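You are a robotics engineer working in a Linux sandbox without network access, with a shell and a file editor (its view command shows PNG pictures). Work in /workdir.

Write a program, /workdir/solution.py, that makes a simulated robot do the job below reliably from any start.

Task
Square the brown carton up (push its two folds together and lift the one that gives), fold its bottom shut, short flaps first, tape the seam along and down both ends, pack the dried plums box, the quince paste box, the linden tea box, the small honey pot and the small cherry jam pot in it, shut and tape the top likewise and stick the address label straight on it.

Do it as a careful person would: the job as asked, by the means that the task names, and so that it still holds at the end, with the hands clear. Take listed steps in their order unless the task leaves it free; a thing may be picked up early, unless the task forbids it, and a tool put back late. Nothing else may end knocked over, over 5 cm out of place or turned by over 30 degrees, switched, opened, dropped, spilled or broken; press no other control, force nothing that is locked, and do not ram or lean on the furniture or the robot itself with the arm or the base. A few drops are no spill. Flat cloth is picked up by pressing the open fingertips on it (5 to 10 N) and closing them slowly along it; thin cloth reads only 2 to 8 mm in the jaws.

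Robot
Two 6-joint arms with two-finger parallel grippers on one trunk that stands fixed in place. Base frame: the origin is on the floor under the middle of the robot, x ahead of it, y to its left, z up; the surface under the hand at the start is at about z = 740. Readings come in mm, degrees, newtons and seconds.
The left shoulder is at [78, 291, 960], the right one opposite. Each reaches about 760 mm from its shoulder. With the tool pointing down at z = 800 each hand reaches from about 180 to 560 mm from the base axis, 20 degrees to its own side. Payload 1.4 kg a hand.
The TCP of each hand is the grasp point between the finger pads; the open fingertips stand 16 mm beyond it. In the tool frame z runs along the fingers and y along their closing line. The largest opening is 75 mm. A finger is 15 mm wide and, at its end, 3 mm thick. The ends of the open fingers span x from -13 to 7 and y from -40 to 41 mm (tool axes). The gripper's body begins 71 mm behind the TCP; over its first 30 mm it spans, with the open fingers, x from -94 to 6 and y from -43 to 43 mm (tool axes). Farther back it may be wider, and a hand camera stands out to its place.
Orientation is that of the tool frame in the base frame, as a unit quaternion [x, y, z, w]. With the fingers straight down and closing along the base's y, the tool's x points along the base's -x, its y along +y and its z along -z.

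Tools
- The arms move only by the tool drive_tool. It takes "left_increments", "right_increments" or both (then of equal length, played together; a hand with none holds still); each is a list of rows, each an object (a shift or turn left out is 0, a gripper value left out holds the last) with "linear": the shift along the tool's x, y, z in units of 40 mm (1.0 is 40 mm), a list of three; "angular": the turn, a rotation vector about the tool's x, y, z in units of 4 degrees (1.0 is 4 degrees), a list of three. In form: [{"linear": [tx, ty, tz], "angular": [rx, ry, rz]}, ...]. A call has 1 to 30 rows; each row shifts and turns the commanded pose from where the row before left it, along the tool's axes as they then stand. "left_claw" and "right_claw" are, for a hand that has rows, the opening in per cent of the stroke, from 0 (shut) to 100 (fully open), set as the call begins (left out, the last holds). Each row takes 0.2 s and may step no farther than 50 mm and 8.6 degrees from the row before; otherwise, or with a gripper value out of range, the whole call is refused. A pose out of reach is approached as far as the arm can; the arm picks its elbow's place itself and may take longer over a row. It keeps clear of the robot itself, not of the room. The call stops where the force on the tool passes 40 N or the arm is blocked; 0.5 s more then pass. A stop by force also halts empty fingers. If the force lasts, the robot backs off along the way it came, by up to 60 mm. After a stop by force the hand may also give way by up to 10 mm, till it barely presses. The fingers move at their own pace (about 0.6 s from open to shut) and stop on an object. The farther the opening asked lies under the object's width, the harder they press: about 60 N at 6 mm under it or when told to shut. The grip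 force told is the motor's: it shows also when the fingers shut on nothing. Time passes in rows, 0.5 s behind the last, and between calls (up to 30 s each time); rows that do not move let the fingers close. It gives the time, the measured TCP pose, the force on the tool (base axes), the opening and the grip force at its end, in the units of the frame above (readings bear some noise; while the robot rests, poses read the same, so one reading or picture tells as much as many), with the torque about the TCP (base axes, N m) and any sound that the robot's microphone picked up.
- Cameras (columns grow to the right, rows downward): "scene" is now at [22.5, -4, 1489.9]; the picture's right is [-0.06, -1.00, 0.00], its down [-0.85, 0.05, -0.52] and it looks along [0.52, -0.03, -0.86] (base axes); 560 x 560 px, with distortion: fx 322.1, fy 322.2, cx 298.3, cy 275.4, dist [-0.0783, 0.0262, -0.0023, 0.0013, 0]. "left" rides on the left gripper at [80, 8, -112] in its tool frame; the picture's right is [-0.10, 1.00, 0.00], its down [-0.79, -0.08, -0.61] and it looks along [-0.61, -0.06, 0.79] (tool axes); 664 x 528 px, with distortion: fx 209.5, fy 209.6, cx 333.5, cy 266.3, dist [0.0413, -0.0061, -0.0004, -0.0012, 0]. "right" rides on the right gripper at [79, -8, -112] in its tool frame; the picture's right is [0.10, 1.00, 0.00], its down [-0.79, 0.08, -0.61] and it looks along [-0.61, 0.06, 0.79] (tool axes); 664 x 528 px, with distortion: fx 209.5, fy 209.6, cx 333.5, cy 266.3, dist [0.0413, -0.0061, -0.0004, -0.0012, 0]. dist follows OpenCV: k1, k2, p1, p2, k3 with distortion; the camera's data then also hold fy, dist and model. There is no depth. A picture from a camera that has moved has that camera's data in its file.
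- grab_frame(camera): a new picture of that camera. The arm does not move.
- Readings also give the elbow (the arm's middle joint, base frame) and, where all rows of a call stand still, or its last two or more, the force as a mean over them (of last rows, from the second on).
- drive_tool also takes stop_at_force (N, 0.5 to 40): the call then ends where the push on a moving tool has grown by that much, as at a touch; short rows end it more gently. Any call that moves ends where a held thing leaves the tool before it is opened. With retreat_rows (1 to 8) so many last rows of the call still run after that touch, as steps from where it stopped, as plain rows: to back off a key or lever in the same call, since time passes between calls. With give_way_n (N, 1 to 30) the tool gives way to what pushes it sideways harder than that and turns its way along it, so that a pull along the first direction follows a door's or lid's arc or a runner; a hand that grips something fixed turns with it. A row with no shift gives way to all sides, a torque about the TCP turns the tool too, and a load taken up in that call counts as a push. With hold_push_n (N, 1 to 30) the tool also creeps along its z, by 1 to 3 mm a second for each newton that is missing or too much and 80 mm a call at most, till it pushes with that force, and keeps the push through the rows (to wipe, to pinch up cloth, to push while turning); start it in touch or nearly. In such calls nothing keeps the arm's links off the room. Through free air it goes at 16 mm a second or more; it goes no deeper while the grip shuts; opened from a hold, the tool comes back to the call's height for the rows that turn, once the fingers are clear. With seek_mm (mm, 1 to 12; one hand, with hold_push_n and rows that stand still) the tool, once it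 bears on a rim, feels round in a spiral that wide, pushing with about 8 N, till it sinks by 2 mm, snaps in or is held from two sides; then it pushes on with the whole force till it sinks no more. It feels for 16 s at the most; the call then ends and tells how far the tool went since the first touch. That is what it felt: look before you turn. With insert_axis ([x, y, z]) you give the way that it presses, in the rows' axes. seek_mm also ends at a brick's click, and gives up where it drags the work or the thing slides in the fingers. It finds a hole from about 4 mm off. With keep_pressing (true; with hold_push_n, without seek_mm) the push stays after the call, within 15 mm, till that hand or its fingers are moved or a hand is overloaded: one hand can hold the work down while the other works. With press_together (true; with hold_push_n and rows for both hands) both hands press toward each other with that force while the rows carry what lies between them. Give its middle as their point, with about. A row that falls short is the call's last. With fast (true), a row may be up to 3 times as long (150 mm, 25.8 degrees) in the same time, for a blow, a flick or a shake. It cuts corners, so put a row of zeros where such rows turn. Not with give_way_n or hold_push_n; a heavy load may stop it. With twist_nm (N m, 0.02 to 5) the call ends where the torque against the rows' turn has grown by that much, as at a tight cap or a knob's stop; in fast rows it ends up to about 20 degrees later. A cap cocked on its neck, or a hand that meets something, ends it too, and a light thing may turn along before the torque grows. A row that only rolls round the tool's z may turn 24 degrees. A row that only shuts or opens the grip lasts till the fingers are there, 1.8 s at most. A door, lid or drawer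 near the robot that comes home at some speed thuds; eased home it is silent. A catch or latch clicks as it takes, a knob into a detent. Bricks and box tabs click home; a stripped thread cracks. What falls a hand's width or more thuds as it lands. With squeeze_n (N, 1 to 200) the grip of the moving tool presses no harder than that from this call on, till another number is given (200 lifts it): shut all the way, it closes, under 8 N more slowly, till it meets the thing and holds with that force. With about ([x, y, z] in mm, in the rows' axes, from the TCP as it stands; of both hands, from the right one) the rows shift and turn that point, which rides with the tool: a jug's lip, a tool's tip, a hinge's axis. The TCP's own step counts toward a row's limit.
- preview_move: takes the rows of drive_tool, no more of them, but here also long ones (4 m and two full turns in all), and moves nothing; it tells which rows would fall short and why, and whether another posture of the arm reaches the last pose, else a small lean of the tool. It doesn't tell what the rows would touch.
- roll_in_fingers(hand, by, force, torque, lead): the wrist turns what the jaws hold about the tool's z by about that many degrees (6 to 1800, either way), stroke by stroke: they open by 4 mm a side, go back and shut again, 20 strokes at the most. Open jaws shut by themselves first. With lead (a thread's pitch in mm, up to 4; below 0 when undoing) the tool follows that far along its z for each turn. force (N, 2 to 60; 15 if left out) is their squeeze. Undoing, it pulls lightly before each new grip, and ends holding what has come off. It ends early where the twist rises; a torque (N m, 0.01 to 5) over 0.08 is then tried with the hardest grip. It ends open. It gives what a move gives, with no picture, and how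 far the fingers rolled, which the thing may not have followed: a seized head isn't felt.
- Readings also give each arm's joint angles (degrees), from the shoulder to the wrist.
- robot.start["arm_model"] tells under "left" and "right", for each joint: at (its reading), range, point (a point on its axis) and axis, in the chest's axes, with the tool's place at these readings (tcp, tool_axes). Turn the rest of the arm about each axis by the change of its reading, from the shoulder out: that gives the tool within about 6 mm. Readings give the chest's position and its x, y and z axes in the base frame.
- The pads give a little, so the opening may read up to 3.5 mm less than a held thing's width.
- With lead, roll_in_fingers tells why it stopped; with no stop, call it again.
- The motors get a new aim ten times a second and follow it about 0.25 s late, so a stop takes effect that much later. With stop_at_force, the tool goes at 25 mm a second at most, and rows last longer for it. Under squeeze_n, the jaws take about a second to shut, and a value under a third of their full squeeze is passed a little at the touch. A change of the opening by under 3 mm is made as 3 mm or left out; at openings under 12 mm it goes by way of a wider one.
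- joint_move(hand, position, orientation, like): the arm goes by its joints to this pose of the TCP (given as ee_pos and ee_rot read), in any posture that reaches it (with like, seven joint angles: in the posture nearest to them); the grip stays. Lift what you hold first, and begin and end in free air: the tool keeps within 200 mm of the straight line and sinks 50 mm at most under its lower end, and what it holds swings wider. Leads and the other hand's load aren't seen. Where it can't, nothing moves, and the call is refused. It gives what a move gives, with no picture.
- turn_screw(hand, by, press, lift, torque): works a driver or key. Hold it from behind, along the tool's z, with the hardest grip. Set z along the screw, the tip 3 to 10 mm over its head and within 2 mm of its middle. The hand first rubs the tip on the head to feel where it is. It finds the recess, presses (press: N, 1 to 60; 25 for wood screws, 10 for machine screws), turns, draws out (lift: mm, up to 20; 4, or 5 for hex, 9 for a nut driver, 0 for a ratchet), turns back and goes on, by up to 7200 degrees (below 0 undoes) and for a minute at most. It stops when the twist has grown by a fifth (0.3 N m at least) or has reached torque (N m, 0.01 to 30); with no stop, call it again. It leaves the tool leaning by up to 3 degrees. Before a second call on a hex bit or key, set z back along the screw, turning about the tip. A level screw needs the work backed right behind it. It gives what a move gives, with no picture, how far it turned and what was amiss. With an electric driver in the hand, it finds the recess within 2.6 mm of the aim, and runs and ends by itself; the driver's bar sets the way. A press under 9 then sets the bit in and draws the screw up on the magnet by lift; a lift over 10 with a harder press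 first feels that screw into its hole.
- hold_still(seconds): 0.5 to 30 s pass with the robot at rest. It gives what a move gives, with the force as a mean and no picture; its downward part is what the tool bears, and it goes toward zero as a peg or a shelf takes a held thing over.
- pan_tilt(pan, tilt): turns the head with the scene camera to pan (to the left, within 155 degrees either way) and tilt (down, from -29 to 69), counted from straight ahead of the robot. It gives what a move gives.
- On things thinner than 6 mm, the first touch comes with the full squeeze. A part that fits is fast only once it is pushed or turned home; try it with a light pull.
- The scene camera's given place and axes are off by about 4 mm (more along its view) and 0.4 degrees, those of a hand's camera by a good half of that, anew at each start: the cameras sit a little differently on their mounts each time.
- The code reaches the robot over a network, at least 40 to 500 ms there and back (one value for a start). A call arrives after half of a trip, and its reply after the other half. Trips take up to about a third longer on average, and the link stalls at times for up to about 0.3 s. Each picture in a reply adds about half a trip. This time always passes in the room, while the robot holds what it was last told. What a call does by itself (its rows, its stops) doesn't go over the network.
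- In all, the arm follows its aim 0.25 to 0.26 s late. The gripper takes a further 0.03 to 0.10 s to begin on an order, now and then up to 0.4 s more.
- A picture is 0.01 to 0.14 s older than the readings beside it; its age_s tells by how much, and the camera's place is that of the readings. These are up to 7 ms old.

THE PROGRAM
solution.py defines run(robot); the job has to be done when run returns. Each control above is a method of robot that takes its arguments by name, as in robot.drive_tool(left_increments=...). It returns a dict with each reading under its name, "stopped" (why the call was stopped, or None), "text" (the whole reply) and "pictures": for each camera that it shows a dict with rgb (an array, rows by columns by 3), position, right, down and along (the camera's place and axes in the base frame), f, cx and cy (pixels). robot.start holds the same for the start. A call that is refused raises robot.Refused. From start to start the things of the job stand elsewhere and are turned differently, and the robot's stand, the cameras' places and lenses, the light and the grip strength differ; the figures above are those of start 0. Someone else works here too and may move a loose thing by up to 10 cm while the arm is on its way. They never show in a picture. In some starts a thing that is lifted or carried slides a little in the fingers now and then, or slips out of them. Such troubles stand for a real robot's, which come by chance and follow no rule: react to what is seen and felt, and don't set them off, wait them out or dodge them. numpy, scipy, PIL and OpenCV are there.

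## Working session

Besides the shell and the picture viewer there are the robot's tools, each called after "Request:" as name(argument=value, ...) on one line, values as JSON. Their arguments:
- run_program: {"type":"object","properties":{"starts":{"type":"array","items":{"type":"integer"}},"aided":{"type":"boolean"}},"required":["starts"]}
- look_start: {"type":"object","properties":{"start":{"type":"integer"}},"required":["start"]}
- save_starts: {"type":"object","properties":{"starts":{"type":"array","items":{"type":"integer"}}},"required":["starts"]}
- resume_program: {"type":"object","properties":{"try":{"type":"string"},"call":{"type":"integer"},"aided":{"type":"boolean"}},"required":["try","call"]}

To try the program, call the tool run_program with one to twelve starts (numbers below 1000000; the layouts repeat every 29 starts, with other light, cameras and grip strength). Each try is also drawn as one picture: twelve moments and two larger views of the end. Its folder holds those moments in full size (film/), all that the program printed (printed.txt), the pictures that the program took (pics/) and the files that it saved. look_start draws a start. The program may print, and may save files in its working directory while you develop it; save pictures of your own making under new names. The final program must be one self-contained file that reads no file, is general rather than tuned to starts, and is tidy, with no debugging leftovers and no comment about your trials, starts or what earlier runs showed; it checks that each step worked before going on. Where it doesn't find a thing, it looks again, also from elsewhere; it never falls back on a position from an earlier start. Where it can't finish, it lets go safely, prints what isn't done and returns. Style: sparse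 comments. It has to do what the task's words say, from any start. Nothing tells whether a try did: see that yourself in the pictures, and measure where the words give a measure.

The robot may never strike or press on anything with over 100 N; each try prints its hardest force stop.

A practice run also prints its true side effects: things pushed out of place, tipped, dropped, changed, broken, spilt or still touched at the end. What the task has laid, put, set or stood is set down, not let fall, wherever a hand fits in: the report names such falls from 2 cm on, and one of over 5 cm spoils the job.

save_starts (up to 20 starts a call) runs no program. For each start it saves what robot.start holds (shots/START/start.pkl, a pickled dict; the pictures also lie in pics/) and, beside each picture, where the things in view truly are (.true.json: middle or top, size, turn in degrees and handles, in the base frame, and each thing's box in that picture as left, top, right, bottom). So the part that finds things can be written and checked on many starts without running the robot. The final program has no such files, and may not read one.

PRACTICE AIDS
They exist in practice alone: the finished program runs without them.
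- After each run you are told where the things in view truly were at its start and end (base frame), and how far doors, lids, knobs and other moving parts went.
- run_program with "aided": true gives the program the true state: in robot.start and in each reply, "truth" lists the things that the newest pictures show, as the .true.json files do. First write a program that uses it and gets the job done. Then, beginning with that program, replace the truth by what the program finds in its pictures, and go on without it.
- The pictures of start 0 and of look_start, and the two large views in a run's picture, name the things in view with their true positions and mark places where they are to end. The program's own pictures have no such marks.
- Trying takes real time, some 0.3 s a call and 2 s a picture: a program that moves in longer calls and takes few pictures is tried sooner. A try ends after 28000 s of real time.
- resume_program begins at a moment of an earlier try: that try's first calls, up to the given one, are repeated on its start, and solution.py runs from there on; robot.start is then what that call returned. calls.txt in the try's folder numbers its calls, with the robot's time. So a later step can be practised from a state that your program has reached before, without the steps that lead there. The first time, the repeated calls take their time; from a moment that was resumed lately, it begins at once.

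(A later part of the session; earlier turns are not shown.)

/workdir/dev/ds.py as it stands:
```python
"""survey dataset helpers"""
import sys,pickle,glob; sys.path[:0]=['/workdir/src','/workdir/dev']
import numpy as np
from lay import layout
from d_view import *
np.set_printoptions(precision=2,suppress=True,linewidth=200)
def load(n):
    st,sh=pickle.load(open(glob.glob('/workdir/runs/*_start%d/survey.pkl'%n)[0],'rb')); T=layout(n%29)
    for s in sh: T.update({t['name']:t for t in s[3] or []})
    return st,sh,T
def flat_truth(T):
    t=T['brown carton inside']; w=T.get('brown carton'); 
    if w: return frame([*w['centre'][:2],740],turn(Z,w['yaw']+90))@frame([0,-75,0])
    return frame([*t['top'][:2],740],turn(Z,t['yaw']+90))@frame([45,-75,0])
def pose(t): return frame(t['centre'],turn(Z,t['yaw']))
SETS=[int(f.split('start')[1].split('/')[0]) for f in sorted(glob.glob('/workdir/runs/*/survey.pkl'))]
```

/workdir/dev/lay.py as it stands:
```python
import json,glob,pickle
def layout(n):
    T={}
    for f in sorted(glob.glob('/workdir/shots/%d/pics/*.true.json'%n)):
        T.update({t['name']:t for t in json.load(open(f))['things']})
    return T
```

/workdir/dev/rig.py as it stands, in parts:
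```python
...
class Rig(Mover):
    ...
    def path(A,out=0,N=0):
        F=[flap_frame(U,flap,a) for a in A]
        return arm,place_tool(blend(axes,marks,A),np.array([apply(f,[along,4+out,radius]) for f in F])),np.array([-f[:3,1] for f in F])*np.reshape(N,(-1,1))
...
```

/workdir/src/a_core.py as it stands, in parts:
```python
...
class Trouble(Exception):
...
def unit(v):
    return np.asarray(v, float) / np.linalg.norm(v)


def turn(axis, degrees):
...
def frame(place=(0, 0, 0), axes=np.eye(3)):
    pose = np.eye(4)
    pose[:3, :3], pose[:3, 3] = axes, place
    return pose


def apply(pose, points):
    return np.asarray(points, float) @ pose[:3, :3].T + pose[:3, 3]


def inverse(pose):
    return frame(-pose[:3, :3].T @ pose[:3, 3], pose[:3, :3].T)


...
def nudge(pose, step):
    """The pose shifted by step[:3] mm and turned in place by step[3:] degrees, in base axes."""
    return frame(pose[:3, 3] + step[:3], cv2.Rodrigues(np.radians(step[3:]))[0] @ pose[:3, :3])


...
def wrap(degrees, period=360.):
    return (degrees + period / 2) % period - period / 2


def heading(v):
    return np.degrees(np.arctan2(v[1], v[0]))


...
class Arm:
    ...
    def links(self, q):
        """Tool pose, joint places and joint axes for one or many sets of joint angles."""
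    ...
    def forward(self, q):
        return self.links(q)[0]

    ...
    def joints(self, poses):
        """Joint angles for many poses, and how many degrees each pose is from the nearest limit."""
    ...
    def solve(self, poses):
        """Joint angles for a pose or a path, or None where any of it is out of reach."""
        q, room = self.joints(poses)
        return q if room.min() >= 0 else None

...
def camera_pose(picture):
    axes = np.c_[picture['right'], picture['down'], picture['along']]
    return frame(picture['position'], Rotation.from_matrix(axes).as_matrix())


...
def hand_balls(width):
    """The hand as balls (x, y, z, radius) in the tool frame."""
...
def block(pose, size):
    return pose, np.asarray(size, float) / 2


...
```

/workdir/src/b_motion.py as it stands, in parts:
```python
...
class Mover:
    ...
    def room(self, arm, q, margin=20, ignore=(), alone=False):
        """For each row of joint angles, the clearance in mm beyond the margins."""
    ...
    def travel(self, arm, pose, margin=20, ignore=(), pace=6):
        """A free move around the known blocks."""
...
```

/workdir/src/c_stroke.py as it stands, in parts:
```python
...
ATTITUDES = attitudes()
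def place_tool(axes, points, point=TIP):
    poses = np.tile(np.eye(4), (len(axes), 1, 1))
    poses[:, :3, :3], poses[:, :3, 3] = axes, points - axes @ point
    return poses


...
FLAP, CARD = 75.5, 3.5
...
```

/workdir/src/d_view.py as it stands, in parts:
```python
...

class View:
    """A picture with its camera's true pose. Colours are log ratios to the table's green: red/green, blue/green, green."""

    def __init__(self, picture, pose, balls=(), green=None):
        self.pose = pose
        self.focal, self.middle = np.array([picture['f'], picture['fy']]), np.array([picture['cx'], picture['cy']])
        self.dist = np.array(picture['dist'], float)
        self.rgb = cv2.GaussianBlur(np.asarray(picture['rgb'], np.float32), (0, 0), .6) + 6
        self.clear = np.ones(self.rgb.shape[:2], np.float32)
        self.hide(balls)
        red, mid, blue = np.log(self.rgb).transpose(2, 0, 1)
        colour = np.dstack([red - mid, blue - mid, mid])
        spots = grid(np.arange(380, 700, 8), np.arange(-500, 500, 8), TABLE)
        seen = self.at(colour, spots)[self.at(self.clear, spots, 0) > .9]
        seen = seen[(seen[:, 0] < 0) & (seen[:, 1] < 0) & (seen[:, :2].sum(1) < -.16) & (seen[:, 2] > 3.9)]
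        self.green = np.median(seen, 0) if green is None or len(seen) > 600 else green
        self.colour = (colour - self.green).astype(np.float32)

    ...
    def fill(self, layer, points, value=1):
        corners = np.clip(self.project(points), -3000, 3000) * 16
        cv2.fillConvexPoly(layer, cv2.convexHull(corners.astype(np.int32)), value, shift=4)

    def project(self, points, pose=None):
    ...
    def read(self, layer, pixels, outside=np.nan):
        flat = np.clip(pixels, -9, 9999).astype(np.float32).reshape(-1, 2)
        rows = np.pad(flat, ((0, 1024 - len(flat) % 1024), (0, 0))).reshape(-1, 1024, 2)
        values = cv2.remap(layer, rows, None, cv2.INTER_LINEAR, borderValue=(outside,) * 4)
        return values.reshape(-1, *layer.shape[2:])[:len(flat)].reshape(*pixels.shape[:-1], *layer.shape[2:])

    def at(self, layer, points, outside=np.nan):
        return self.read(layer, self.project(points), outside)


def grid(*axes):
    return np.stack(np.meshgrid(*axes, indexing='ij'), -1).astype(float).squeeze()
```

View /workdir/dev/m.png

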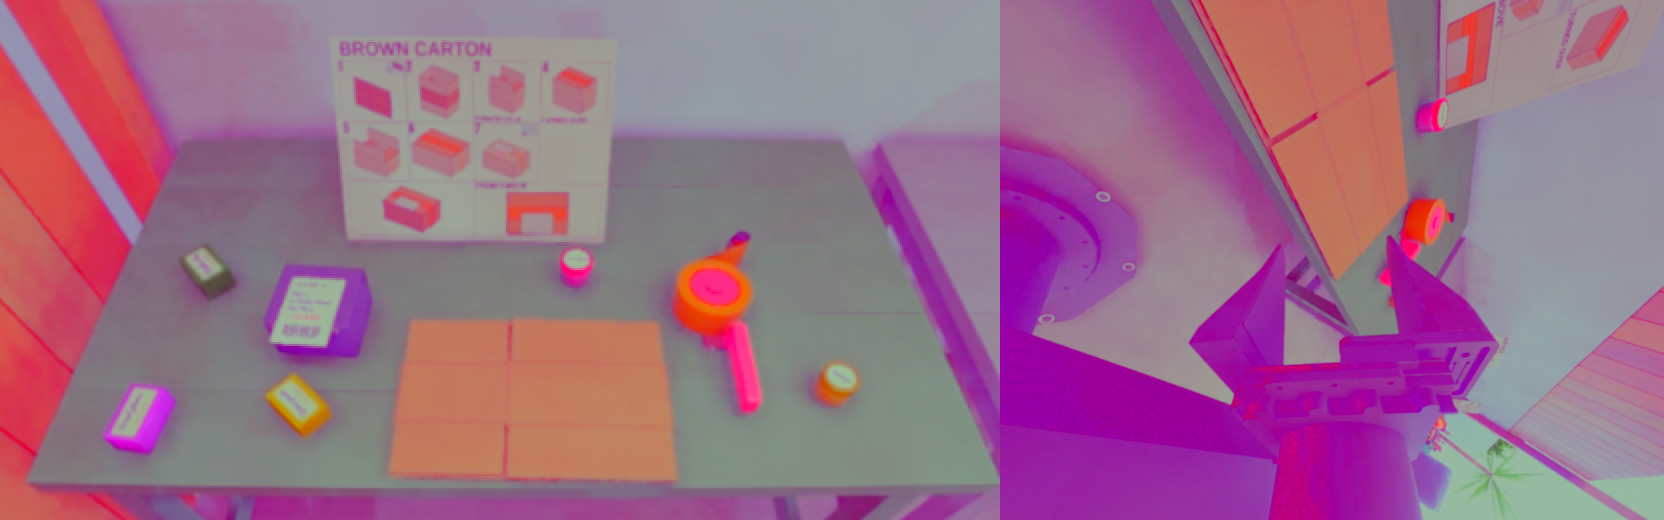

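```bash
cd /workdir && python3 - <<'E'
s=open('src/d_view.py').read()
s=s.replace('''

def grid(*axes):''','''
    def ground(self, pixels, height=TABLE):
        lens = np.array([[self.focal[0], 0, self.middle[0]], [0, self.focal[1], self.middle[1]], [0, 0, 1]])
        flat = cv2.undistortPoints(np.reshape(pixels, (-1, 1, 2)).astype(float), lens, self.dist)[:, 0]
        rays = np.c_[flat, np.ones(len(flat))] @ self.pose[:3, :3].T
        return self.pose[:3, 3] + rays * ((height - self.pose[2, 3]) / np.minimum(rays[:, 2], -1e-3))[:, None]

    def tint(self, name):
        """For each pixel, from 0 to 1, whether it has this colour."""
        if name not in self.tints:
            hue, spread, weakest, strongest, darkest, lightest = TINTS[name]
            red, blue, light = self.colour.transpose(2, 0, 1)
            strength, off = np.hypot(red, blue), np.abs(wrap(np.degrees(np.arctan2(blue, red)) - hue))
            tests = (spread - off) / 8, (strength - weakest) / .06, (strongest - strength) / .06, (light - darkest) / .2, (lightest - light) / .2
            self.tints[name] = np.clip(np.min(tests, 0) + .5, 0, 1).astype(np.float32)
        return self.tints[name]

    def cover(self, blocks):
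        layer = np.zeros_like(self.clear)
        for pose, half in blocks:
            self.fill(layer, apply(pose, HULL * half))
        return layer


def grid(*axes):''')
s=s.replace("        self.pose = pose\n","        self.pose, self.tints = pose, {}\n")
s=s.replace('''class View:''','''# hue, its spread, weakest and strongest colouring, darkest and lightest
TINTS = {'card': (-24, 24, .24, 1, -2.2, 1), 'red': (3, 16, .65, 9, -2.5, 1), 'orange': (-38, 14, .55, 9, -2, 1),
         'yellow': (-62, 20, .48, 9, -2, 1), 'purple': (50, 22, .42, 9, -2.2, .1), 'green': (-122, 32, .17, 9, -2, .1),
         'white': (30, 55, .09, .3, .12, 9), 'slate': (78, 30, .17, .7, -2.6, -.45), 'table': (0, 999, -1, .1, -.7, .5)}


class View:''')
s+='''

HULL = grid(*[[-1, 0, 1]] * 3).reshape(-1, 3)


# ---------------------------------------------------------------- fitting blocks to pictures

def struck(blocks, eye, targets, depth):
    """Whether the rays from the eye toward the targets meet a block within so many times their length."""
    hit = np.zeros(len(targets), bool)
    for pose, half in blocks:
        start, rays = (eye - pose[:3, 3]) @ pose[:3, :3], (targets - eye) @ pose[:3, :3] + 1e-9
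        ends = np.array([-half - start, half - start])[:, None] / rays
        enter, leave = ends.min(0).max(1), ends.max(0).min(1)
        hit |= (enter < leave) & (enter < depth) & (leave > 0)
    return hit


def outline(blocks, eye, step):
    """Points on the blocks' visible contours: place, direction, outward normal, block, and whether only background lies beyond."""
    rows = []
    for index, (pose, half) in enumerate(blocks):
        seen = (eye - pose[:3, 3]) @ pose[:3, :3]
        for k, a, b in itertools.product(np.flatnonzero(half > 4), (-1, 1), (-1, 1)):
            i, j = (k + 1) % 3, (k + 2) % 3
            if (a * seen[i] > half[i]) != (b * seen[j] > half[j]):
                count = max(1, int(2 * half[k] / step))
                corner = a * half[i] * pose[:3, i] + b * half[j] * pose[:3, j]
                normal = unit(np.cross(pose[:3, k], pose[:3, 3] + corner - eye))
                normal *= np.sign(normal @ (a * pose[:3, i] + b * pose[:3, j]))
                places = pose[:3, 3] + corner + np.outer((np.arange(count) + .5) / count * 2 - 1, half[k] * pose[:3, k])
                rows.append(np.c_[places, np.tile([*pose[:3, k], *normal, index], (count, 1))])
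    rows = np.vstack(rows)
    rows = rows[~struck(blocks, eye, rows[:, :3] + rows[:, 6:9] * .4, 1.008)]
    places, normals = rows[:, :3], rows[:, 6:9]
    free = ~np.any([struck(blocks, eye, places + normals * out, np.inf) for out in (.4, 4, 8)], 0)
    return places, rows[:, 3:6], normals, rows[:, 9].astype(int), free


def find_edges(view, blocks, tint, reach, step=8, inner=False):
    """Looks across the contours for the picture's edges. Returns block, place in it, pixel and normal of each, and the share found."""
    places, along, out, owner, free = outline(blocks, view.pose[:3, 3], step)
    pixels = view.project(places)
    normals = (view.project(places + along) - pixels) @ [[0, 1], [-1, 0]]
    normals /= np.linalg.norm(normals, axis=1, keepdims=True) + 1e-9
    normals *= np.sign(((view.project(places + out) - pixels) * normals).sum(1, keepdims=True))
    shifts = np.arange(-reach - 2.5, reach + 2.6, .5)
    spots = pixels[:, None] + shifts[:, None] * normals[:, None]
    member, rgb = view.read(view.tint(tint), spots, 0), view.read(view.rgb, spots, 0)
    clear = ndimage.minimum_filter1d(view.read(view.clear, spots, 0), 11)[:, 5:-5] > .9
    change = rgb[:, 6:-4] - rgb[:, 4:-6]
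    inside, beyond = np.maximum(member[:, :-10], member[:, 2:-8]), member[:, 10:]
    contrast = np.linalg.norm(change, axis=-1)
    rim = (inside > .5) & (beyond < .5)
    hue = np.linalg.norm(change - change.mean(-1, keepdims=True), axis=-1)
    strength = np.where(free[:, None], rim * (hue + contrast * .1) * 4, inner * (inside > .5) * contrast) * clear
    best = (strength * (1 - .3 * (shifts[5:-5] / reach) ** 2)).argmax(1)
    top = strength[np.arange(len(best)), best]
    weights = np.clip(strength - top[:, None] * .6, 0, None) * (np.abs(np.arange(strength.shape[1]) - best[:, None]) <= 3)
    pixels = pixels + normals * (weights @ shifts[5:-5] / (weights.sum(1) + 1e-9))[:, None]
    visible = clear[:, int(2 * reach)] & ((places - view.pose[:3, 3]) @ view.pose[:3, 2] > 20)
    found = (top > 8) & visible
    poses = np.array([pose for pose, _ in blocks])[owner]
    local = np.einsum('ni,nij->nj', places - poses[:, :3, 3], poses[:, :3, :3])
    return owner[found], local[found], pixels[found], normals[found], (found & free).sum() / ((visible & free).sum() + 3)


def fit(views, model, guess, spread, tint, reaches=(10, 6, 4, 3, 2), cameras=None, worth=40, **options):
    """Adjusts the values from which model makes blocks (and cameras the views' poses). Also gives the share of the outline that matches."""
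    guess = np.array(guess, float)
    values, spread = guess.copy(), np.broadcast_to(spread, guess.shape)

    def errors(values):
        poses = np.array([pose for pose, _ in model(values)])
        parts = []
        for view, camera, (owner, local, pixels, normals, _) in zip(views, cameras(values) if cameras else [None] * len(views), edges):
            places = np.einsum('nij,nj->ni', poses[owner, :3, :3], local) + poses[owner, :3, 3]
            parts.append(((view.project(places, camera) - pixels) * normals).sum(1))
        return np.concatenate(parts)

    for reach in reaches:
        edges = [find_edges(view, model(values), tint, reach, **options) for view in views]
        counts = [len(found[0]) for found in edges]
        trust = np.repeat(np.minimum(1, worth / (np.array(counts) + 1)), counts) / max(.7, reach / 4) ** 2
        error = errors(values)
        slopes = np.transpose([errors(values + step) - error for step in np.diag(spread / 100)]) * 100
        change, pull = np.zeros(len(values)), (values - guess) / spread
        for scale in (.6, .35, .25):
            weighted = slopes.T * trust / (1 + ((error + slopes @ change) / max(.7, reach * scale)) ** 2) ** 2
            change = -np.linalg.solve(weighted @ slopes + np.eye(len(values)), weighted @ error + pull)
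        values = values + change * spread
        for view, camera in zip(views, cameras(values) if cameras else ()):
            view.pose = camera
    close = np.mean(np.abs(errors(values)) < 1.5) if sum(counts) else 0
    return values, close * np.mean([found[-1] for found in edges])


def overlap(view, blocks, tint):
    """How well the blocks' silhouette and the colour agree near it, from 0 to 1."""
    cover = view.cover(blocks)
    around = cv2.dilate(cover, np.ones((9, 9)))
    member = view.tint(tint) * around * view.clear
    return (member * cover).sum() / (np.maximum(member, cover * view.clear).sum() + 1)


def patches(view, tint, least, height, region=None):
    """Middles of the colour's patches of at least so many square mm, on the plane at that height; the largest first."""
    mask = ((view.tint(tint) * view.clear > .5) * (1 if region is None else region)).astype(np.uint8)
    found = []
    for contour in cv2.findContours(cv2.morphologyEx(mask, cv2.MORPH_CLOSE, np.ones((3, 3))), cv2.RETR_EXTERNAL, cv2.CHAIN_APPROX_NONE)[0]:
        hull = cv2.convexHull(view.ground(contour, height)[:, :2].astype(np.float32))
        moments = cv2.moments(hull)
        if moments['m00'] > least:
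            found.append((moments['m00'], np.array([moments['m10'], moments['m01']]) / moments['m00'], hull[:, 0]))
    return sorted(found, key=lambda patch: -patch[0])
'''
open('src/d_view.py','w').write(s)
E
cat > /tmp/t1.py <<'E'
import sys; sys.path[:0]=['/workdir/dev']
from ds import *
from PIL import Image
cols={'card':(200,140,80),'red':(255,0,0),'orange':(255,120,0),'yellow':(255,255,0),'purple':(200,0,255),'green':(0,255,0),'white':(255,255,255),'slate':(0,100,255),'table':(40,70,40)}
def cl(v):
    im=np.zeros((*v.clear.shape,3),'u1')
    for k,c in cols.items(): im[v.tint(k)>.5]=c
    return im
rows=[]
for n in (5,13,15):
    st,sh,T=load(n); v=View(sh[0][1],camera_pose(sh[0][1])); a=cv2.resize(cl(v)[120:384,40:540],None,fx=1.5,fy=1.5,interpolation=cv2.INTER_NEAREST)
    rows.append(np.hstack([a]+[cv2.resize(cl(View(sh[k][1],camera_pose(sh[k][1]))),None,fx=.75,fy=.75,interpolation=cv2.INTER_NEAREST) for k in(2,12)]))
Image.fromarray(np.vstack(rows)).save('/workdir/dev/m.png')
E
python3 /tmp/t1.py
```

```text
(no output)
```

View /workdir/dev/m.png

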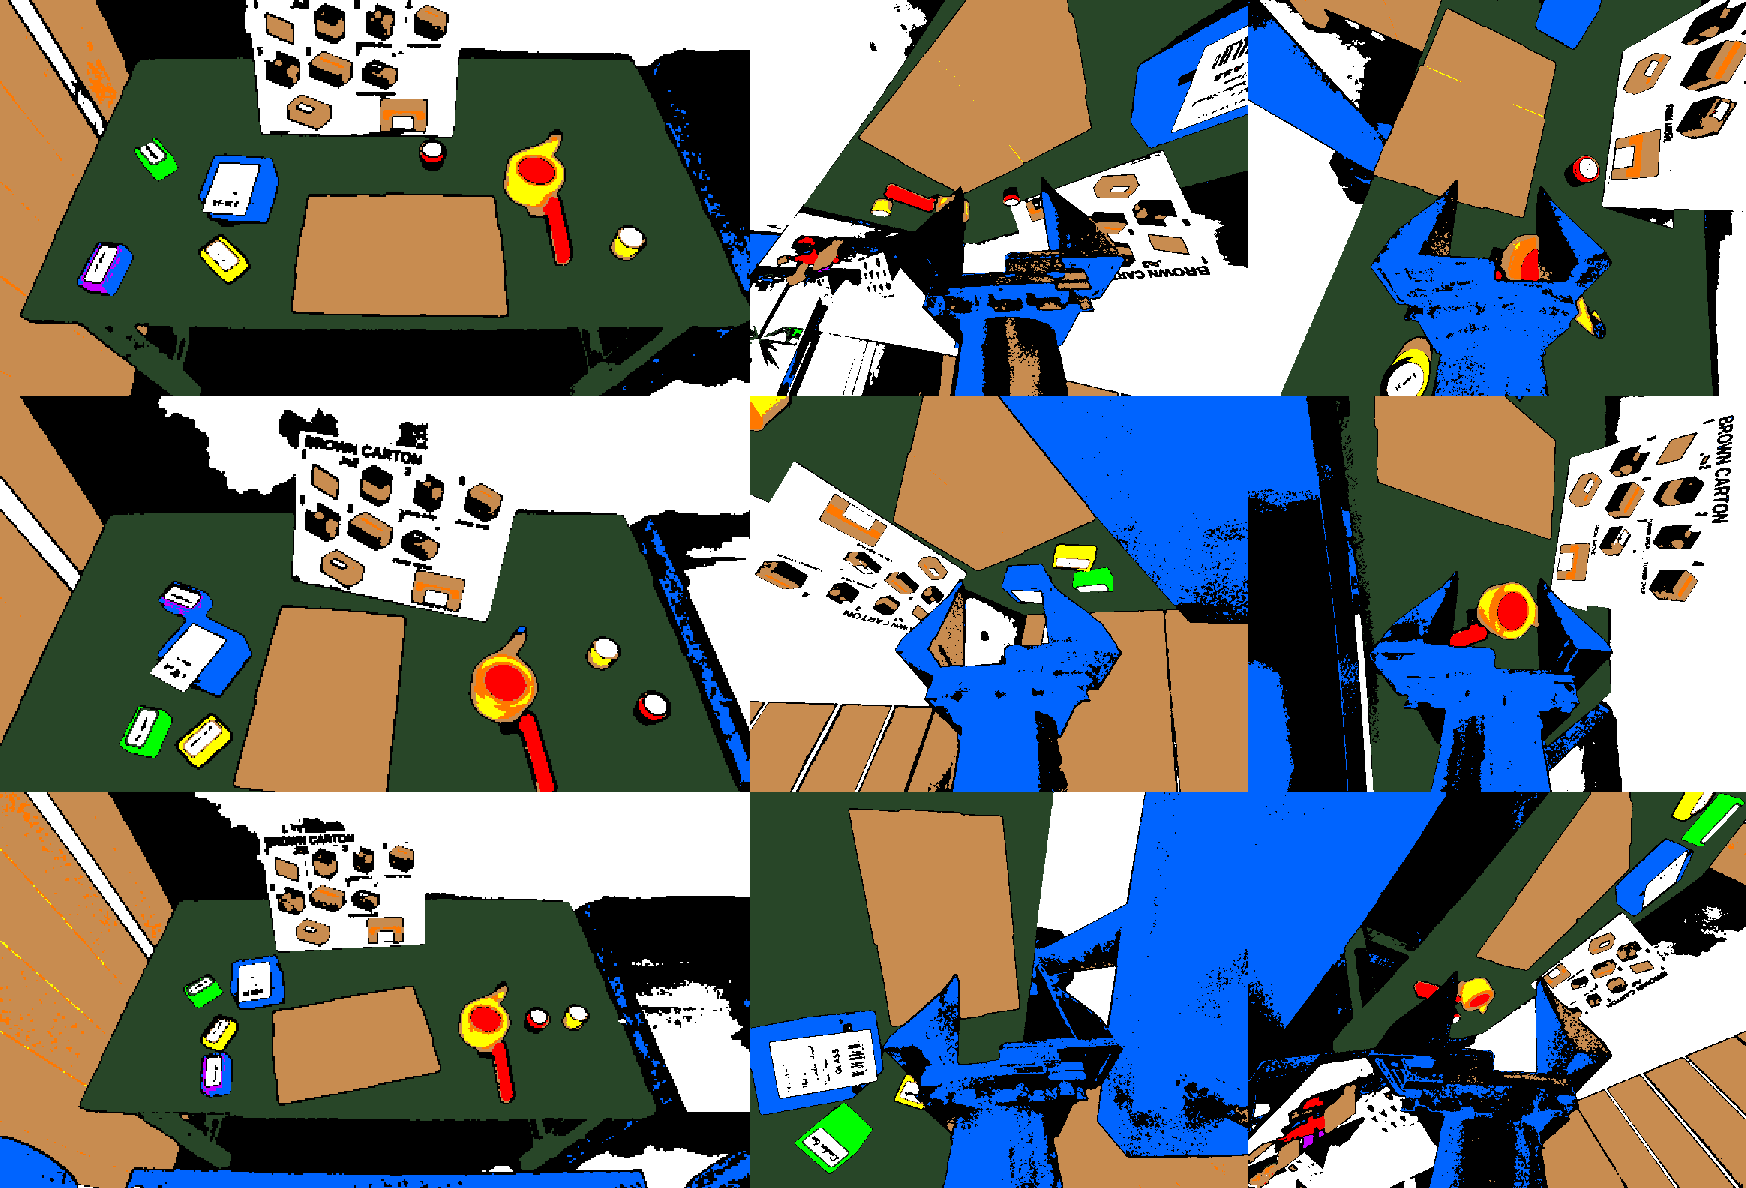

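```bash
cd /workdir && cat > /tmp/t2.py <<'E'
import sys; sys.path[:0]=['/workdir/dev']
from ds import *
from PIL import Image
import glob
ims=[]
allsh=[]
for f in sorted(glob.glob('runs/0[6-7]*/shot*.pkl'))+sorted(glob.glob('runs/00*/shot*.pkl')):
    s=pickle.load(open(f,'rb'))
    if s[0]!='scene': allsh.append((s[1],{t['name']:t for t in s[4] or []}))
for n in SETS:
    for s in load(n)[1][1:]: allsh.append((s[1],{t['name']:t for t in s[3] or []}))
for nm in('small honey pot','small cherry jam pot','red tape gun','label feeder'):
    c=[]
    for p,T in allsh:
        if nm in T and 'box' in T[nm]:
            b=T[nm]['box']
            if b[0]>5 and b[1]>5 and b[2]<659 and b[3]<330: c.append((min(b[2]-b[0],b[3]-b[1]),b,p))
    c.sort(key=lambda x:-x[0]); row=[]
    for _,b,p in c[:8:2]:
        m=[(b[0]+b[2])/2,(b[1]+b[3])/2]; r=max(b[2]-b[0],b[3]-b[1])*.62
        row.append(np.array(Image.fromarray(p['rgb']).crop([int(x) for x in(m[0]-r,m[1]-r,m[0]+r,m[1]+r)]).resize((280,280),Image.BICUBIC)))
    ims.append(np.hstack((row*4)[:4]))
Image.fromarray(np.vstack([np.hstack(ims[:2])[:,:1680+280],np.hstack(ims[2:])[:,:1680+280]])).save('dev/m.png')
E
python3 /tmp/t2.py
```

```text
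Traceback (most recent call last):
  File "/tmp/t2.py", line 22, in <module>
    ims.append(np.hstack((row*4)[:4]))
               ~~~~~~~~~^^^^^^^^^^^^^
ValueError: need at least one array to concatenate
```

View /workdir/dev/m.png

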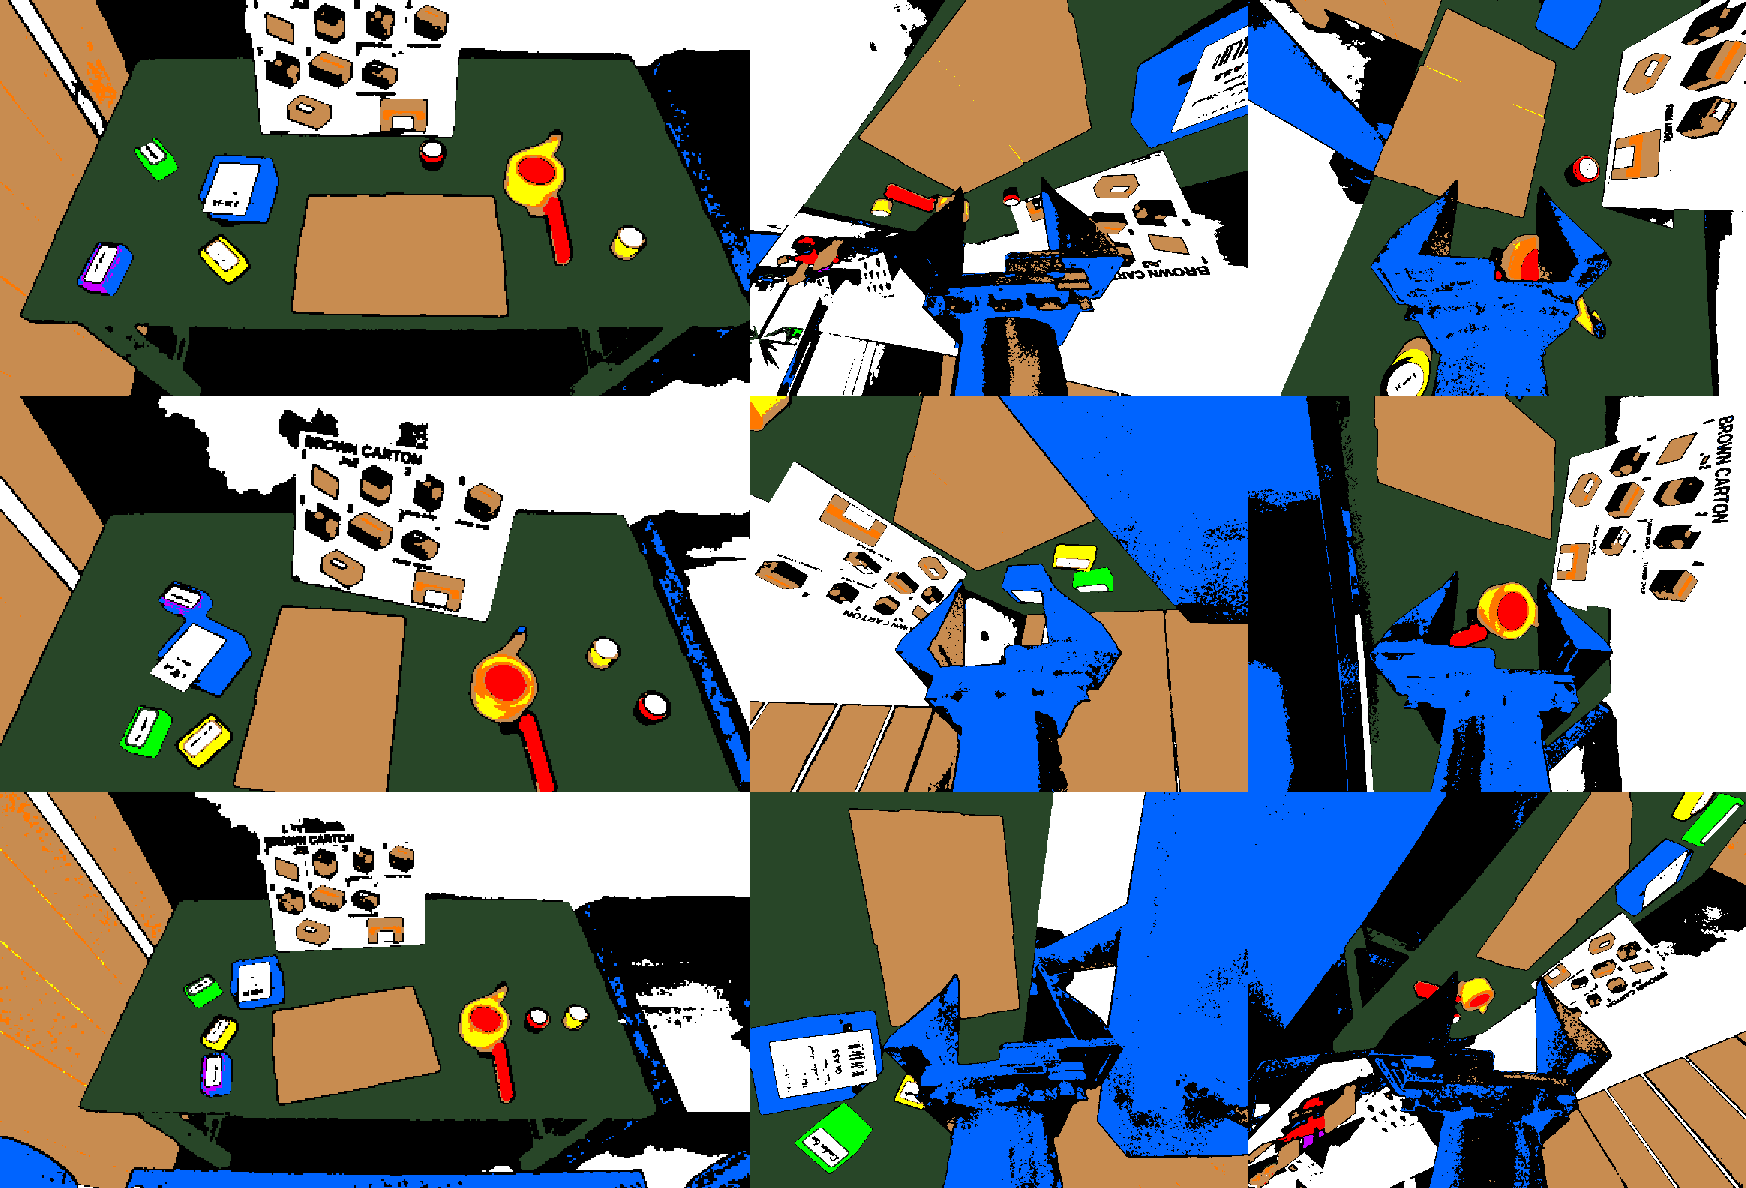

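```bash
cd /workdir && cat > src/e_eyes.py <<'E'
from d_view import *


# ---------------------------------------------------------------- the things

def stand(x, y, yaw, z=TABLE):
    return frame([x, y, z], turn(Z, yaw))


def spot(pose):
    return np.array([*pose[:2, 3], heading(pose[:3, 0])])


def moved(pose, blocks):
    return [(pose @ place, half) for place, half in blocks]


def drum(x, y, radius, low, high):
    return [block(frame([x, y, (low + high) / 2], turn(Z, yaw)), [1.96 * radius, .53 * radius, high - low]) for yaw in range(0, 180, 30)]


def flat_carton():
    """Seen with the long wall of its lower layer on the left; x runs from its bottom flaps to its top flaps."""
    blocks = []
    for a, b, wall in (([-35, 1.75], [185, 1.75], 50.7), ([-185, 11], [35, 11], 50.7), ([35, 11], [185, 5.5], 47.2), ([-185, 7], [-35, 1.75], 47.2)):
        a, b = np.r_[0, a], np.r_[0, b]
        middle, width = frame((a + b) / 2, np.c_[X, unit(b - a), np.cross(X, unit(b - a))]), np.linalg.norm(b - a)
        blocks.append(block(middle, [2 * wall, width, CARD]))
        blocks += [block(middle @ frame(X * end * (wall + FLAP / 2)), [FLAP, width - 6, CARD]) for end in (-1, 1)]
    return blocks


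FLAT = flat_carton()
LOOK_UP = unit([0, -.45, 1])      # the middle of what the fingers leave clear of a hand camera's picture


# ---------------------------------------------------------------- looking

class Eyes(Mover):
    def __init__(self, robot):
        super().__init__(robot)
        self.greens, self.head_error = {}, np.zeros(6)

    def look(self, camera='scene'):
        picture = self.robot.grab_frame(camera=camera)['pictures'][camera]
        balls = [arm.balls(arm.q)[0] for arm in self.arms.values() if arm.side != camera]
        if camera == 'scene':
            pose = nudge(camera_pose(picture), self.head_error)
        else:
            arm = self.arms[camera]
            pose, hand = arm.pose @ arm.lens, np.vstack([hand_balls(arm.width), arm.load])
            hand = hand[np.linalg.norm(hand[:, :3] - arm.lens[:3, 3], axis=1) > 70]
            balls.append(np.c_[apply(arm.pose, hand[:, :3]), hand[:, 3]])
        view = View(picture, pose, np.vstack(balls), self.greens.get(camera))
        self.greens[camera] = view.green
        return view

    def park(self, *arms):
        for arm in arms or self.arms.values():
            self.travel(arm, [-60, -10, 85, 78, 90, 0], pace=8)

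    def outlooks(self, arm, target, near=260, far=400, scatter=(30, 50, 0)):
        """Joint angles from which the hand's camera has a clear look at a place."""
        axes = ATTITUDES[ATTITUDES[:, 2, 2] < -.5]
        axes = axes[self.dice.integers(len(axes), size=3000)]
        sight = axes @ arm.lens[:3, :3] @ LOOK_UP
        eyes = target + self.dice.normal(size=(3000, 3)) * scatter - sight * self.dice.uniform(near, far, (3000, 1))
        q, reach = arm.joints(place_tool(axes, eyes, arm.lens[:3, 3]))
        q = q[(reach > 8) & (sight[:, 2] < -.65)][:500]
        return q[self.room(arm, q, 35) > 0] if len(q) else q

    def find_flat(self, view):
        found = []
        for _, middle, hull in patches(view, 'card', 30000, TABLE + 8, self.tabletop(view, 70)):
            _, size, angle = cv2.minAreaRect(hull)
            for yaw in angle + 90 * (size[0] > size[1]) + np.array([0, 180]):
                values, share = fit([view], lambda v: moved(stand(*v), FLAT), [*middle, yaw], [30, 30, 10], 'card')
                slots = apply(stand(*values), grid([-110, -95, -80, -65, 65, 80, 95, 110], 35 + np.arange(-9, 10), 12))
                light = np.nanmean(view.at(view.colour, slots)[..., 2], 0)
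                found.append((share + np.median(light) - light[5:-5].min(), stand(*values)))
        score, pose = max(found, key=lambda f: f[0], default=(0, None))
        return pose if score > .6 else None

    def tabletop(self, view, margin=0):
        return view.cover([(self.table[0], self.table[1] + [margin, margin, 0])])

    def find_table(self, view):
        spots = grid(np.arange(100, 1200, 5), np.arange(-900, 900, 5), TABLE)
        top = (view.at(view.tint('table') * view.clear, spots, 0) > .5).astype(np.uint8)
        top = cv2.morphologyEx(top, cv2.MORPH_OPEN, np.ones((13, 13)))
        parts, count = ndimage.label(cv2.dilate(top, np.ones((15, 15))))
        if not count:
            raise Trouble('the table is not in view')
        points = spots[(parts == np.bincount(parts[parts > 0]).argmax()) & (top > 0)][:, :2]
        middle, size, yaw = cv2.minAreaRect(points.astype(np.float32))
        size = size if abs(wrap(yaw, 180)) < 45 else size[::-1]
        self.table = block(stand(*middle, wrap(yaw, 90)), [*size, 1])

    def calibrate(self, shots, flat):
        """Fits the joints' offsets and the cameras' places to pictures of the flat carton: shots are (arm or None, joint readings, view)."""
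        arms = list(self.arms.values())
        lenses, head = [arm.lens for arm in arms], shots[0][2].pose

        def cameras(values):
            self.head_error = values[3:9]
            for arm, lens, part in zip(arms, lenses, values[9:].reshape(2, -1)):
                arm.offset, arm.shift, arm.lens = part[:6], part[6:9], lens @ nudge(np.eye(4), part[9:])
            return [arm.forward(q + arm.offset) @ arm.lens if arm else nudge(head, values[3:9]) for arm, q, _ in shots]

        spread = np.r_[20, 20, 5, 4, 4, 5, .4, .4, .4, np.tile([.5, 1.5, 2, 3, 3, 6, 2, 2, 2, 3, 3, 3, .25, .25, .25], 2)]
        values, share = fit([shot[2] for shot in shots], lambda v: moved(stand(*v[:3]), FLAT), np.r_[spot(flat), np.zeros(36)], spread, 'card',
                            (45, 30, 20, 12, 8, 5, 4, 3), cameras, worth=12, step=12)
        cameras(values)
        return stand(*values[:3]), share
E
cat >> dev/ds.py <<'E'
from e_eyes import *
import time
def replay(n,cls=None):
    st,sh,T=load(n)
    class M:
        start=st
        def grab_frame(s,camera): return {'pictures':{camera:s.pic}}
    m=M(); b=(cls or Eyes)(m); shots=[]
    for c,p,R,_ in sh:
        for h,a in b.arms.items(): a.read_q,a.read_pose,a.width=R[h]
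        m.pic=p; v=b.look(c); a=b.arms.get(c); shots.append((a,a.read_q if a else None,v))
    return b,shots,T
E
cat > /tmp/t3.py <<'E'
import sys; sys.path[:0]=['/workdir/dev']
from ds import *
for n in SETS:
    b,shots,T=replay(n); t=time.time(); v=shots[0][2]; b.find_table(v); K=b.find_flat(v); K0=flat_truth(T)
    print(n,'table',spot(b.table[0]),b.table[1]*2,'flat err',spot(inverse(K0)@K),'%.1fs'%(time.time()-t))
    l0={h:a.lens for h,a in b.arms.items()}
    K,share=b.calibrate(shots,K); print('   cal',spot(inverse(K0)@K),'share %.2f'%share,'head',b.head_error,'%.1fs'%(time.time()-t))
    for h,a in b.arms.items():
        r=[]
        for arm,q,v in shots:
            if arm is a:
                p0=v.pose; x,s=fit([v],lambda x:moved(K,FLAT),np.zeros(6),[3,3,3,1,1,1],'card',(4,3,2),lambda x:[nudge(p0,x)],worth=200)
                tool=gap(p0@inverse(a.lens),v.pose@inverse(a.lens)); r.append(tool); v.pose=p0
        r=np.array(r); print('   ',h[0],a.offset,a.shift,gap(np.eye(4),inverse(l0[h])@a.lens),'res',np.sqrt((r**2).mean(0)))
E
python3 /tmp/t3.py
```

```text
11 table [562.5 -42.5   0. ] [ 735. 1275.    1.] flat err [ 6.84 -1.43 -0.  ] 0.1s
   cal [ 1.92 -1.95  0.44] share 0.77 head [-0.25 -1.66  1.   -0.25 -0.05  0.04] 2.3s
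    l [ 0.15 -0.11  0.63 -0.49  2.2   1.73] [ 0.26 -0.04  0.63] [ 0.06 -0.75 -2.56  0.2   0.04  0.03] res [0.97 1.09 1.22 0.24 0.21 0.18]
    r [ 0.24  0.34  0.45 -1.82  0.68  0.48] [-0.21  0.51  1.48] [-1.32 -1.37 -3.91  0.08  0.24  0.21] res [2.37 1.48 1.05 0.31 0.39 0.23]Traceback (most recent call last):
  File "/tmp/t3.py", line 5, in <module>
    print(n,'table',spot(b.table[0]),b.table[1]*2,'flat err',spot(inverse(K0)@K),'%.1fs'%(time.time()-t))
                                                                  ~~~~~~~~~~~^~
ValueError: matmul: Input operand 1 does not have enough dimensions (has 0, gufunc core with signature (n?,k),(k,m?)->(n?,m?) requires 1)
```

```bash
cd /workdir && python3 - <<'E'
s=open('src/e_eyes.py').read()
s=s.replace("""        parts, count = ndimage.label(cv2.dilate(top, np.ones((15, 15))))
        if not count:
            raise Trouble('the table is not in view')
        points = spots[(parts == np.bincount(parts[parts > 0]).argmax()) & (top > 0)][:, :2]
""","""        parts = ndimage.label(top)[0]
        points = spots[(np.bincount(parts.ravel())[parts] > 1500) & (top > 0)][:, :2]
        if len(points) < 8000:
            raise Trouble('the table is not in view')
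""")
open('src/e_eyes.py','w').write(s)
E
python3 /tmp/t3.py
```

```text
11 table [562.5 -42.5   0. ] [ 735. 1275.    1.] flat err [ 6.84 -1.43 -0.  ] 0.1s
   cal [ 1.92 -1.95  0.44] share 0.77 head [-0.25 -1.66  1.   -0.25 -0.05  0.04] 2.3s
    l [ 0.15 -0.11  0.63 -0.49  2.2   1.73] [ 0.26 -0.04  0.63] [ 0.06 -0.75 -2.56  0.2   0.04  0.03] res [0.97 1.09 1.22 0.24 0.21 0.18]
    r [ 0.24  0.34  0.45 -1.82  0.68  0.48] [-0.21  0.51  1.48] [-1.32 -1.37 -3.91  0.08  0.24  0.21] res [2.37 1.48 1.05 0.31 0.39 0.23]
13 table [530.  55.   0.] [ 690. 1280.    1.] flat err [ 4.56  3.11 -0.08] 0.1s
   cal [-1.02  4.24 -0.25] share 0.73 head [-0.55 -1.48 -0.28 -0.21  0.07 -0.14] 2.2s
    l [ 0.1   0.47 -0.98  0.41  0.23 -0.35] [-1.3   1.34 -1.27] [-1.36 -0.02 -4.08 -0.12 -0.02  0.01] res [2.94 0.94 1.36 0.16 0.55 0.15]
    r [-0.57  0.49  0.18  1.19 -0.86 -1.86] [ 1.45 -0.91  0.32] [ 0.45  1.57 -0.65  0.06  0.21  0.15] res [1.08 1.09 0.98 0.31 0.27 0.17]
15 table [660.18  50.29  -0.31] [ 725.52 1273.24    1.  ] flat err [ 0.11  3.8  -0.43] 0.1s
   cal [-4.72  6.73  0.64] share 0.79 head [-1.89  0.24  0.74 -0.03  0.16  0.23] 2.3s
    l [-0.67 -0.05  0.77  2.37  0.77 -1.19] [ 3.25 -0.14  0.54] [ 3.49  2.02 -1.88  0.19  0.06 -0.02] res [0.57 1.4  1.37 0.18 0.27 0.2 ]
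    r [ 0.9   0.38  0.2  -1.34  0.75 -0.63] [-2.73  0.06 -0.16] [ 1.24 -1.01 -3.64  0.03  0.03 -0.  ] res [1.19 1.33 0.87 0.1  0.3  0.22]
3 table [555.   0.   0.] [ 720. 1270.    1.] flat err [-4.99 -3.77  0.12] 0.1s
   cal [-10.93 -10.08  -0.24] share 0.84 head [-3.58 -0.96  1.76 -0.12  0.28 -0.16] 2.3s
    l [-0.24  0.35  0.45  2.09 -1.4   2.3 ] [-1.44  2.32 -0.82] [-1.11 -0.59 -0.01 -0.39 -0.24 -0.17] res [1.92 2.26 1.13 0.32 0.31 0.26]
    r [-1.23  0.9  -0.32  4.95 -1.26 -3.5 ] [ 2.4  -2.04 -2.8 ] [ 0.51  1.34 -2.73 -0.   -0.1  -0.1 ] res [1.17 1.03 1.59 0.16 0.35 0.17]
5 table [707.16   7.53  -0.29] [ 732.08 1288.63    1.  ] flat err [-4.6   7.39  0.29] 0.1s
   cal [-6.58 -2.47  0.12] share 0.85 head [ 0.6  -2.45 -2.85 -0.28  0.06 -0.32] 2.4s
    l [ 0.18  0.23  0.24  0.29 -0.24 -1.38] [-2.29  0.43  0.11] [-1.56 -0.54 -5.34 -0.02 -0.08 -0.03] res [1.4  1.19 1.8  0.28 0.48 0.11]
    r [-0.76  0.39  0.18  2.49 -0.11  0.23] [ 2.16  0.28 -1.49] [-1.1  -1.34 -2.98 -0.    0.    0.03] res [1.24 0.71 1.59 0.2  0.32 0.14]
8 table [708.83  53.24  -0.42] [ 725.16 1271.66    1.  ] flat err [-1.17  2.68 -0.07] 0.1s
   cal [17.49  4.6  -0.22] share 0.74 head [ 5.15 -1.78  0.88 -0.3  -0.63 -0.15] 2.4s
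    l [ 0.91  0.77 -1.05 -4.41  1.42  2.22] [-4.06  3.37  1.02] [ 1.37  0.19 -2.72 -0.19  0.14  0.07] res [1.3  1.22 1.3  0.29 0.22 0.14]
    r [-1.01  0.22 -0.35 -2.12 -0.6   2.67] [ 2.59 -2.87 -0.13] [ 0.25 -0.96 -3.6   0.1  -0.06 -0.04] res [1.18 1.54 1.33 0.26 0.4  0.28]
```

```bash
cd /workdir && cat > /tmp/t4.py <<'E'
import sys; sys.path[:0]=['/workdir/dev']
from ds import *
D=[]
for n in SETS:
    b,shots,T=replay(n); v=shots[0][2]; b.find_table(v); K0=flat_truth(T); nom={h:Arm(b.robot.start,h) for h in SIDES}
    K,_=b.calibrate(shots,K0); prev={h:np.array([-60,-10,85,78,90,0.]) for h in SIDES}
    for arm,q,v in shots[1:]:
        p0=K0@inverse(K)@v.pose; v.pose=p0
        x,s=fit([v],lambda x:moved(K0,FLAT),np.zeros(6),[5,5,5,2,2,2],'card',(6,4,3,2,2),lambda x:[nudge(p0,x)],worth=400,step=5)
        own,loc,pix,nor,_=find_edges(v,moved(K0,FLAT),'card',2,5); P=np.array([apply(K0@FLAT[o][0],l) for o,l in zip(own,loc)])
        f=lambda x:((v.project(P,nudge(v.pose,x))-pix)*nor).sum(1); r=f(np.zeros(6)); J=np.transpose([(f(e*.01)-r)/.01 for e in np.eye(6)])
        a=nom[arm.side]; c0=a.forward(q)@a.lens
        D.append(dict(n=n,h=arm.side,q=q,dq=q-prev[arm.side],y=gap(c0,v.pose),H=J.T@J/len(P),c0=c0,links=a.links(q),K=K0,rms=np.sqrt(np.median(r**2)),mean=np.median(r),N=len(P))); prev[arm.side]=q
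pickle.dump(D,open('/tmp/D.pkl','wb'))
print(np.percentile([d['rms'] for d in D],[10,50,90]),np.percentile([d['mean'] for d in D],[10,50,90]),np.percentile([d['N'] for d in D],[0,10,50,90]))
E
python3 /tmp/t4.py
cat > /tmp/t5.py <<'E'
import sys; sys.path[:0]=['/workdir/dev']
from ds import *
D=pickle.load(open('/tmp/D.pkl','rb')); rad=np.pi/180
def feats(d,opts):
    T,P,A=d['links']; c=d['c0'][:3,3]; R=T[:3,:3]; F={}; k=(d['n'],d['h'])
    J=np.vstack([np.cross(A,c-P).T*rad,A.T]); O=np.zeros((3,3))
    ms=[((P[1]+P[2])/2,1.2,2),((P[2]+P[3])/2,1.,3),(P[4],.45,4),(P[5],.4,5),(apply(T,[-30,0,-100]),.75,6)]
    tau=np.array([sum(np.cross(x-P[i],[0,0,-9.81*m])@A[i] for x,m,l in ms if l>i)/1000 for i in range(6)]); d['tau']=tau
    F['off',k]=J,[.7,1,1,3,2,3]; F['lens',k]=np.block([[R,O],[O,R]]),[2.5,2.5,2.5,.25,.25,.25]
    Kp=d['K'][:3,3]; F['K',d['n']]=np.c_[np.eye(6)[:,:2],np.r_[np.cross(Z,c-Kp)*rad,Z]],[.7,.7,.3]
    if 'b' in opts: F['base',k]=np.eye(6)[:,:3],[2]*3
    if 'B' in opts: F['Base',k]=np.vstack([np.cross(np.eye(3),c-P[0]).T*rad,np.eye(3)]),[.4]*3
    if 'g' in opts: F['sag',0]=J*tau,[.5]*6
    if 'G' in opts: F['Sag',k]=J*tau,[.1,.1,.1,.3,.3,.3]
    if 's' in opts: F['play',0]=J*np.tanh(tau*10),[.5]*6
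    if 'm' in opts: F['lash',0]=J*np.sign(d['dq']),[.5]*6
    if 'l' in opts: F['gain',k]=J*(d['q']-[35,20,90,45,90,0])*rad,[1]*6
    if 'L' in opts: F['Gain',0]=J*(d['q']-[35,20,90,45,90,0])*rad,[1]*6
    if 'e' in opts: F['ecc',k]=np.hstack([J*np.sin(d['q']*rad),J*np.cos(d['q']*rad)]),[.5]*12
    if 'k' in opts: F['len',k]=np.transpose([np.r_[unit(P[i+1]-P[i]),0,0,0] for i in(1,2,3)]),[1.5]*3
    if 'c' in opts: F['cam',0]=np.block([[d['c0'][:3,:3],O],[O,d['c0'][:3,:3]]]),[3,3,3,.3,.3,.3]
    return F
def run(opts,show=()):
    Fs=[feats(d,opts) for d in D]; idx={}; S=[]
    for F in Fs:
        for k,(M,s) in F.items():
            if k not in idx: idx[k]=slice(len(S),len(S)+len(s)); S+=list(s)
    A=np.zeros((len(D),6,len(S)))
    for a,F in zip(A,Fs):
        for k,(M,s) in F.items(): a[:,idx[k]]=M
    W=np.array([np.linalg.cholesky(np.linalg.inv(np.linalg.inv(d['H']*12/.3**2+np.eye(6)*.01)+np.diag([.5]*3+[.1]*3)**2)).T for d in D]); y=np.array([d['y'] for d in D])
    a=(W@A).reshape(-1,len(S))*S; yy=(W@y[...,None]).ravel(); H=a.T@a+np.eye(len(S)); x=np.linalg.solve(H,a.T@yy)
    ev=((yy-a@x)**2).sum()+x@x+np.linalg.slogdet(H)[1]; x=x*S; r=y-A@x
    print('%-8s'%opts,'ev %.0f chi %.2f'%(ev,(((W@r[...,None]))**2).mean()),'res',np.sqrt(np.median(r**2,0))*1.48,*['%s %s'%(k[0],x[i]) for k,i in idx.items() if k[1]==0])
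    for k,i in idx.items():
        if k[0] in show: print('    ',k,x[i])
if __name__=='__main__':
    for o in['','b','B','g','G','s','m','l','L','e','k','c','gb','gs','gm','gl','gk','gc','gbB','gsmc']: run(o)
E
python3 /tmp/t5.py
```

```text
Traceback (most recent call last):
  File "/tmp/t4.py", line 11, in <module>
    f=lambda x:((v.project(P,nudge(v.pose,x))-pix)*nor).sum(1); r=f(np.zeros(6)); J=np.transpose([(f(e*.01)-r)/.01 for e in np.eye(6)])
                                                                  ~^^^^^^^^^^^^^
  File "/tmp/t4.py", line 11, in <lambda>
    f=lambda x:((v.project(P,nudge(v.pose,x))-pix)*nor).sum(1); r=f(np.zeros(6)); J=np.transpose([(f(e*.01)-r)/.01 for e in np.eye(6)])
                 ~~~~~~~~~^^^^^^^^^^^^^^^^^^^
  File "/workdir/src/d_view.py", line 44, in project
    v = (np.asarray(points, float) - pose[:3, 3]) @ pose[:3, :3]
         ~~~~~~~~~~~~~~~~~~~~~~~~~~^~~~~~~~~~~~~
ValueError: operands could not be broadcast together with shapes (0,) (3,) 
Traceback (most recent call last):
  File "/tmp/t5.py", line 3, in <module>
    D=pickle.load(open('/tmp/D.pkl','rb')); rad=np.pi/180
                  ~~~~^^^^^^^^^^^^^^^^^^^
FileNotFoundError: [Errno 2] No such file or directory: '/tmp/D.pkl'
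```

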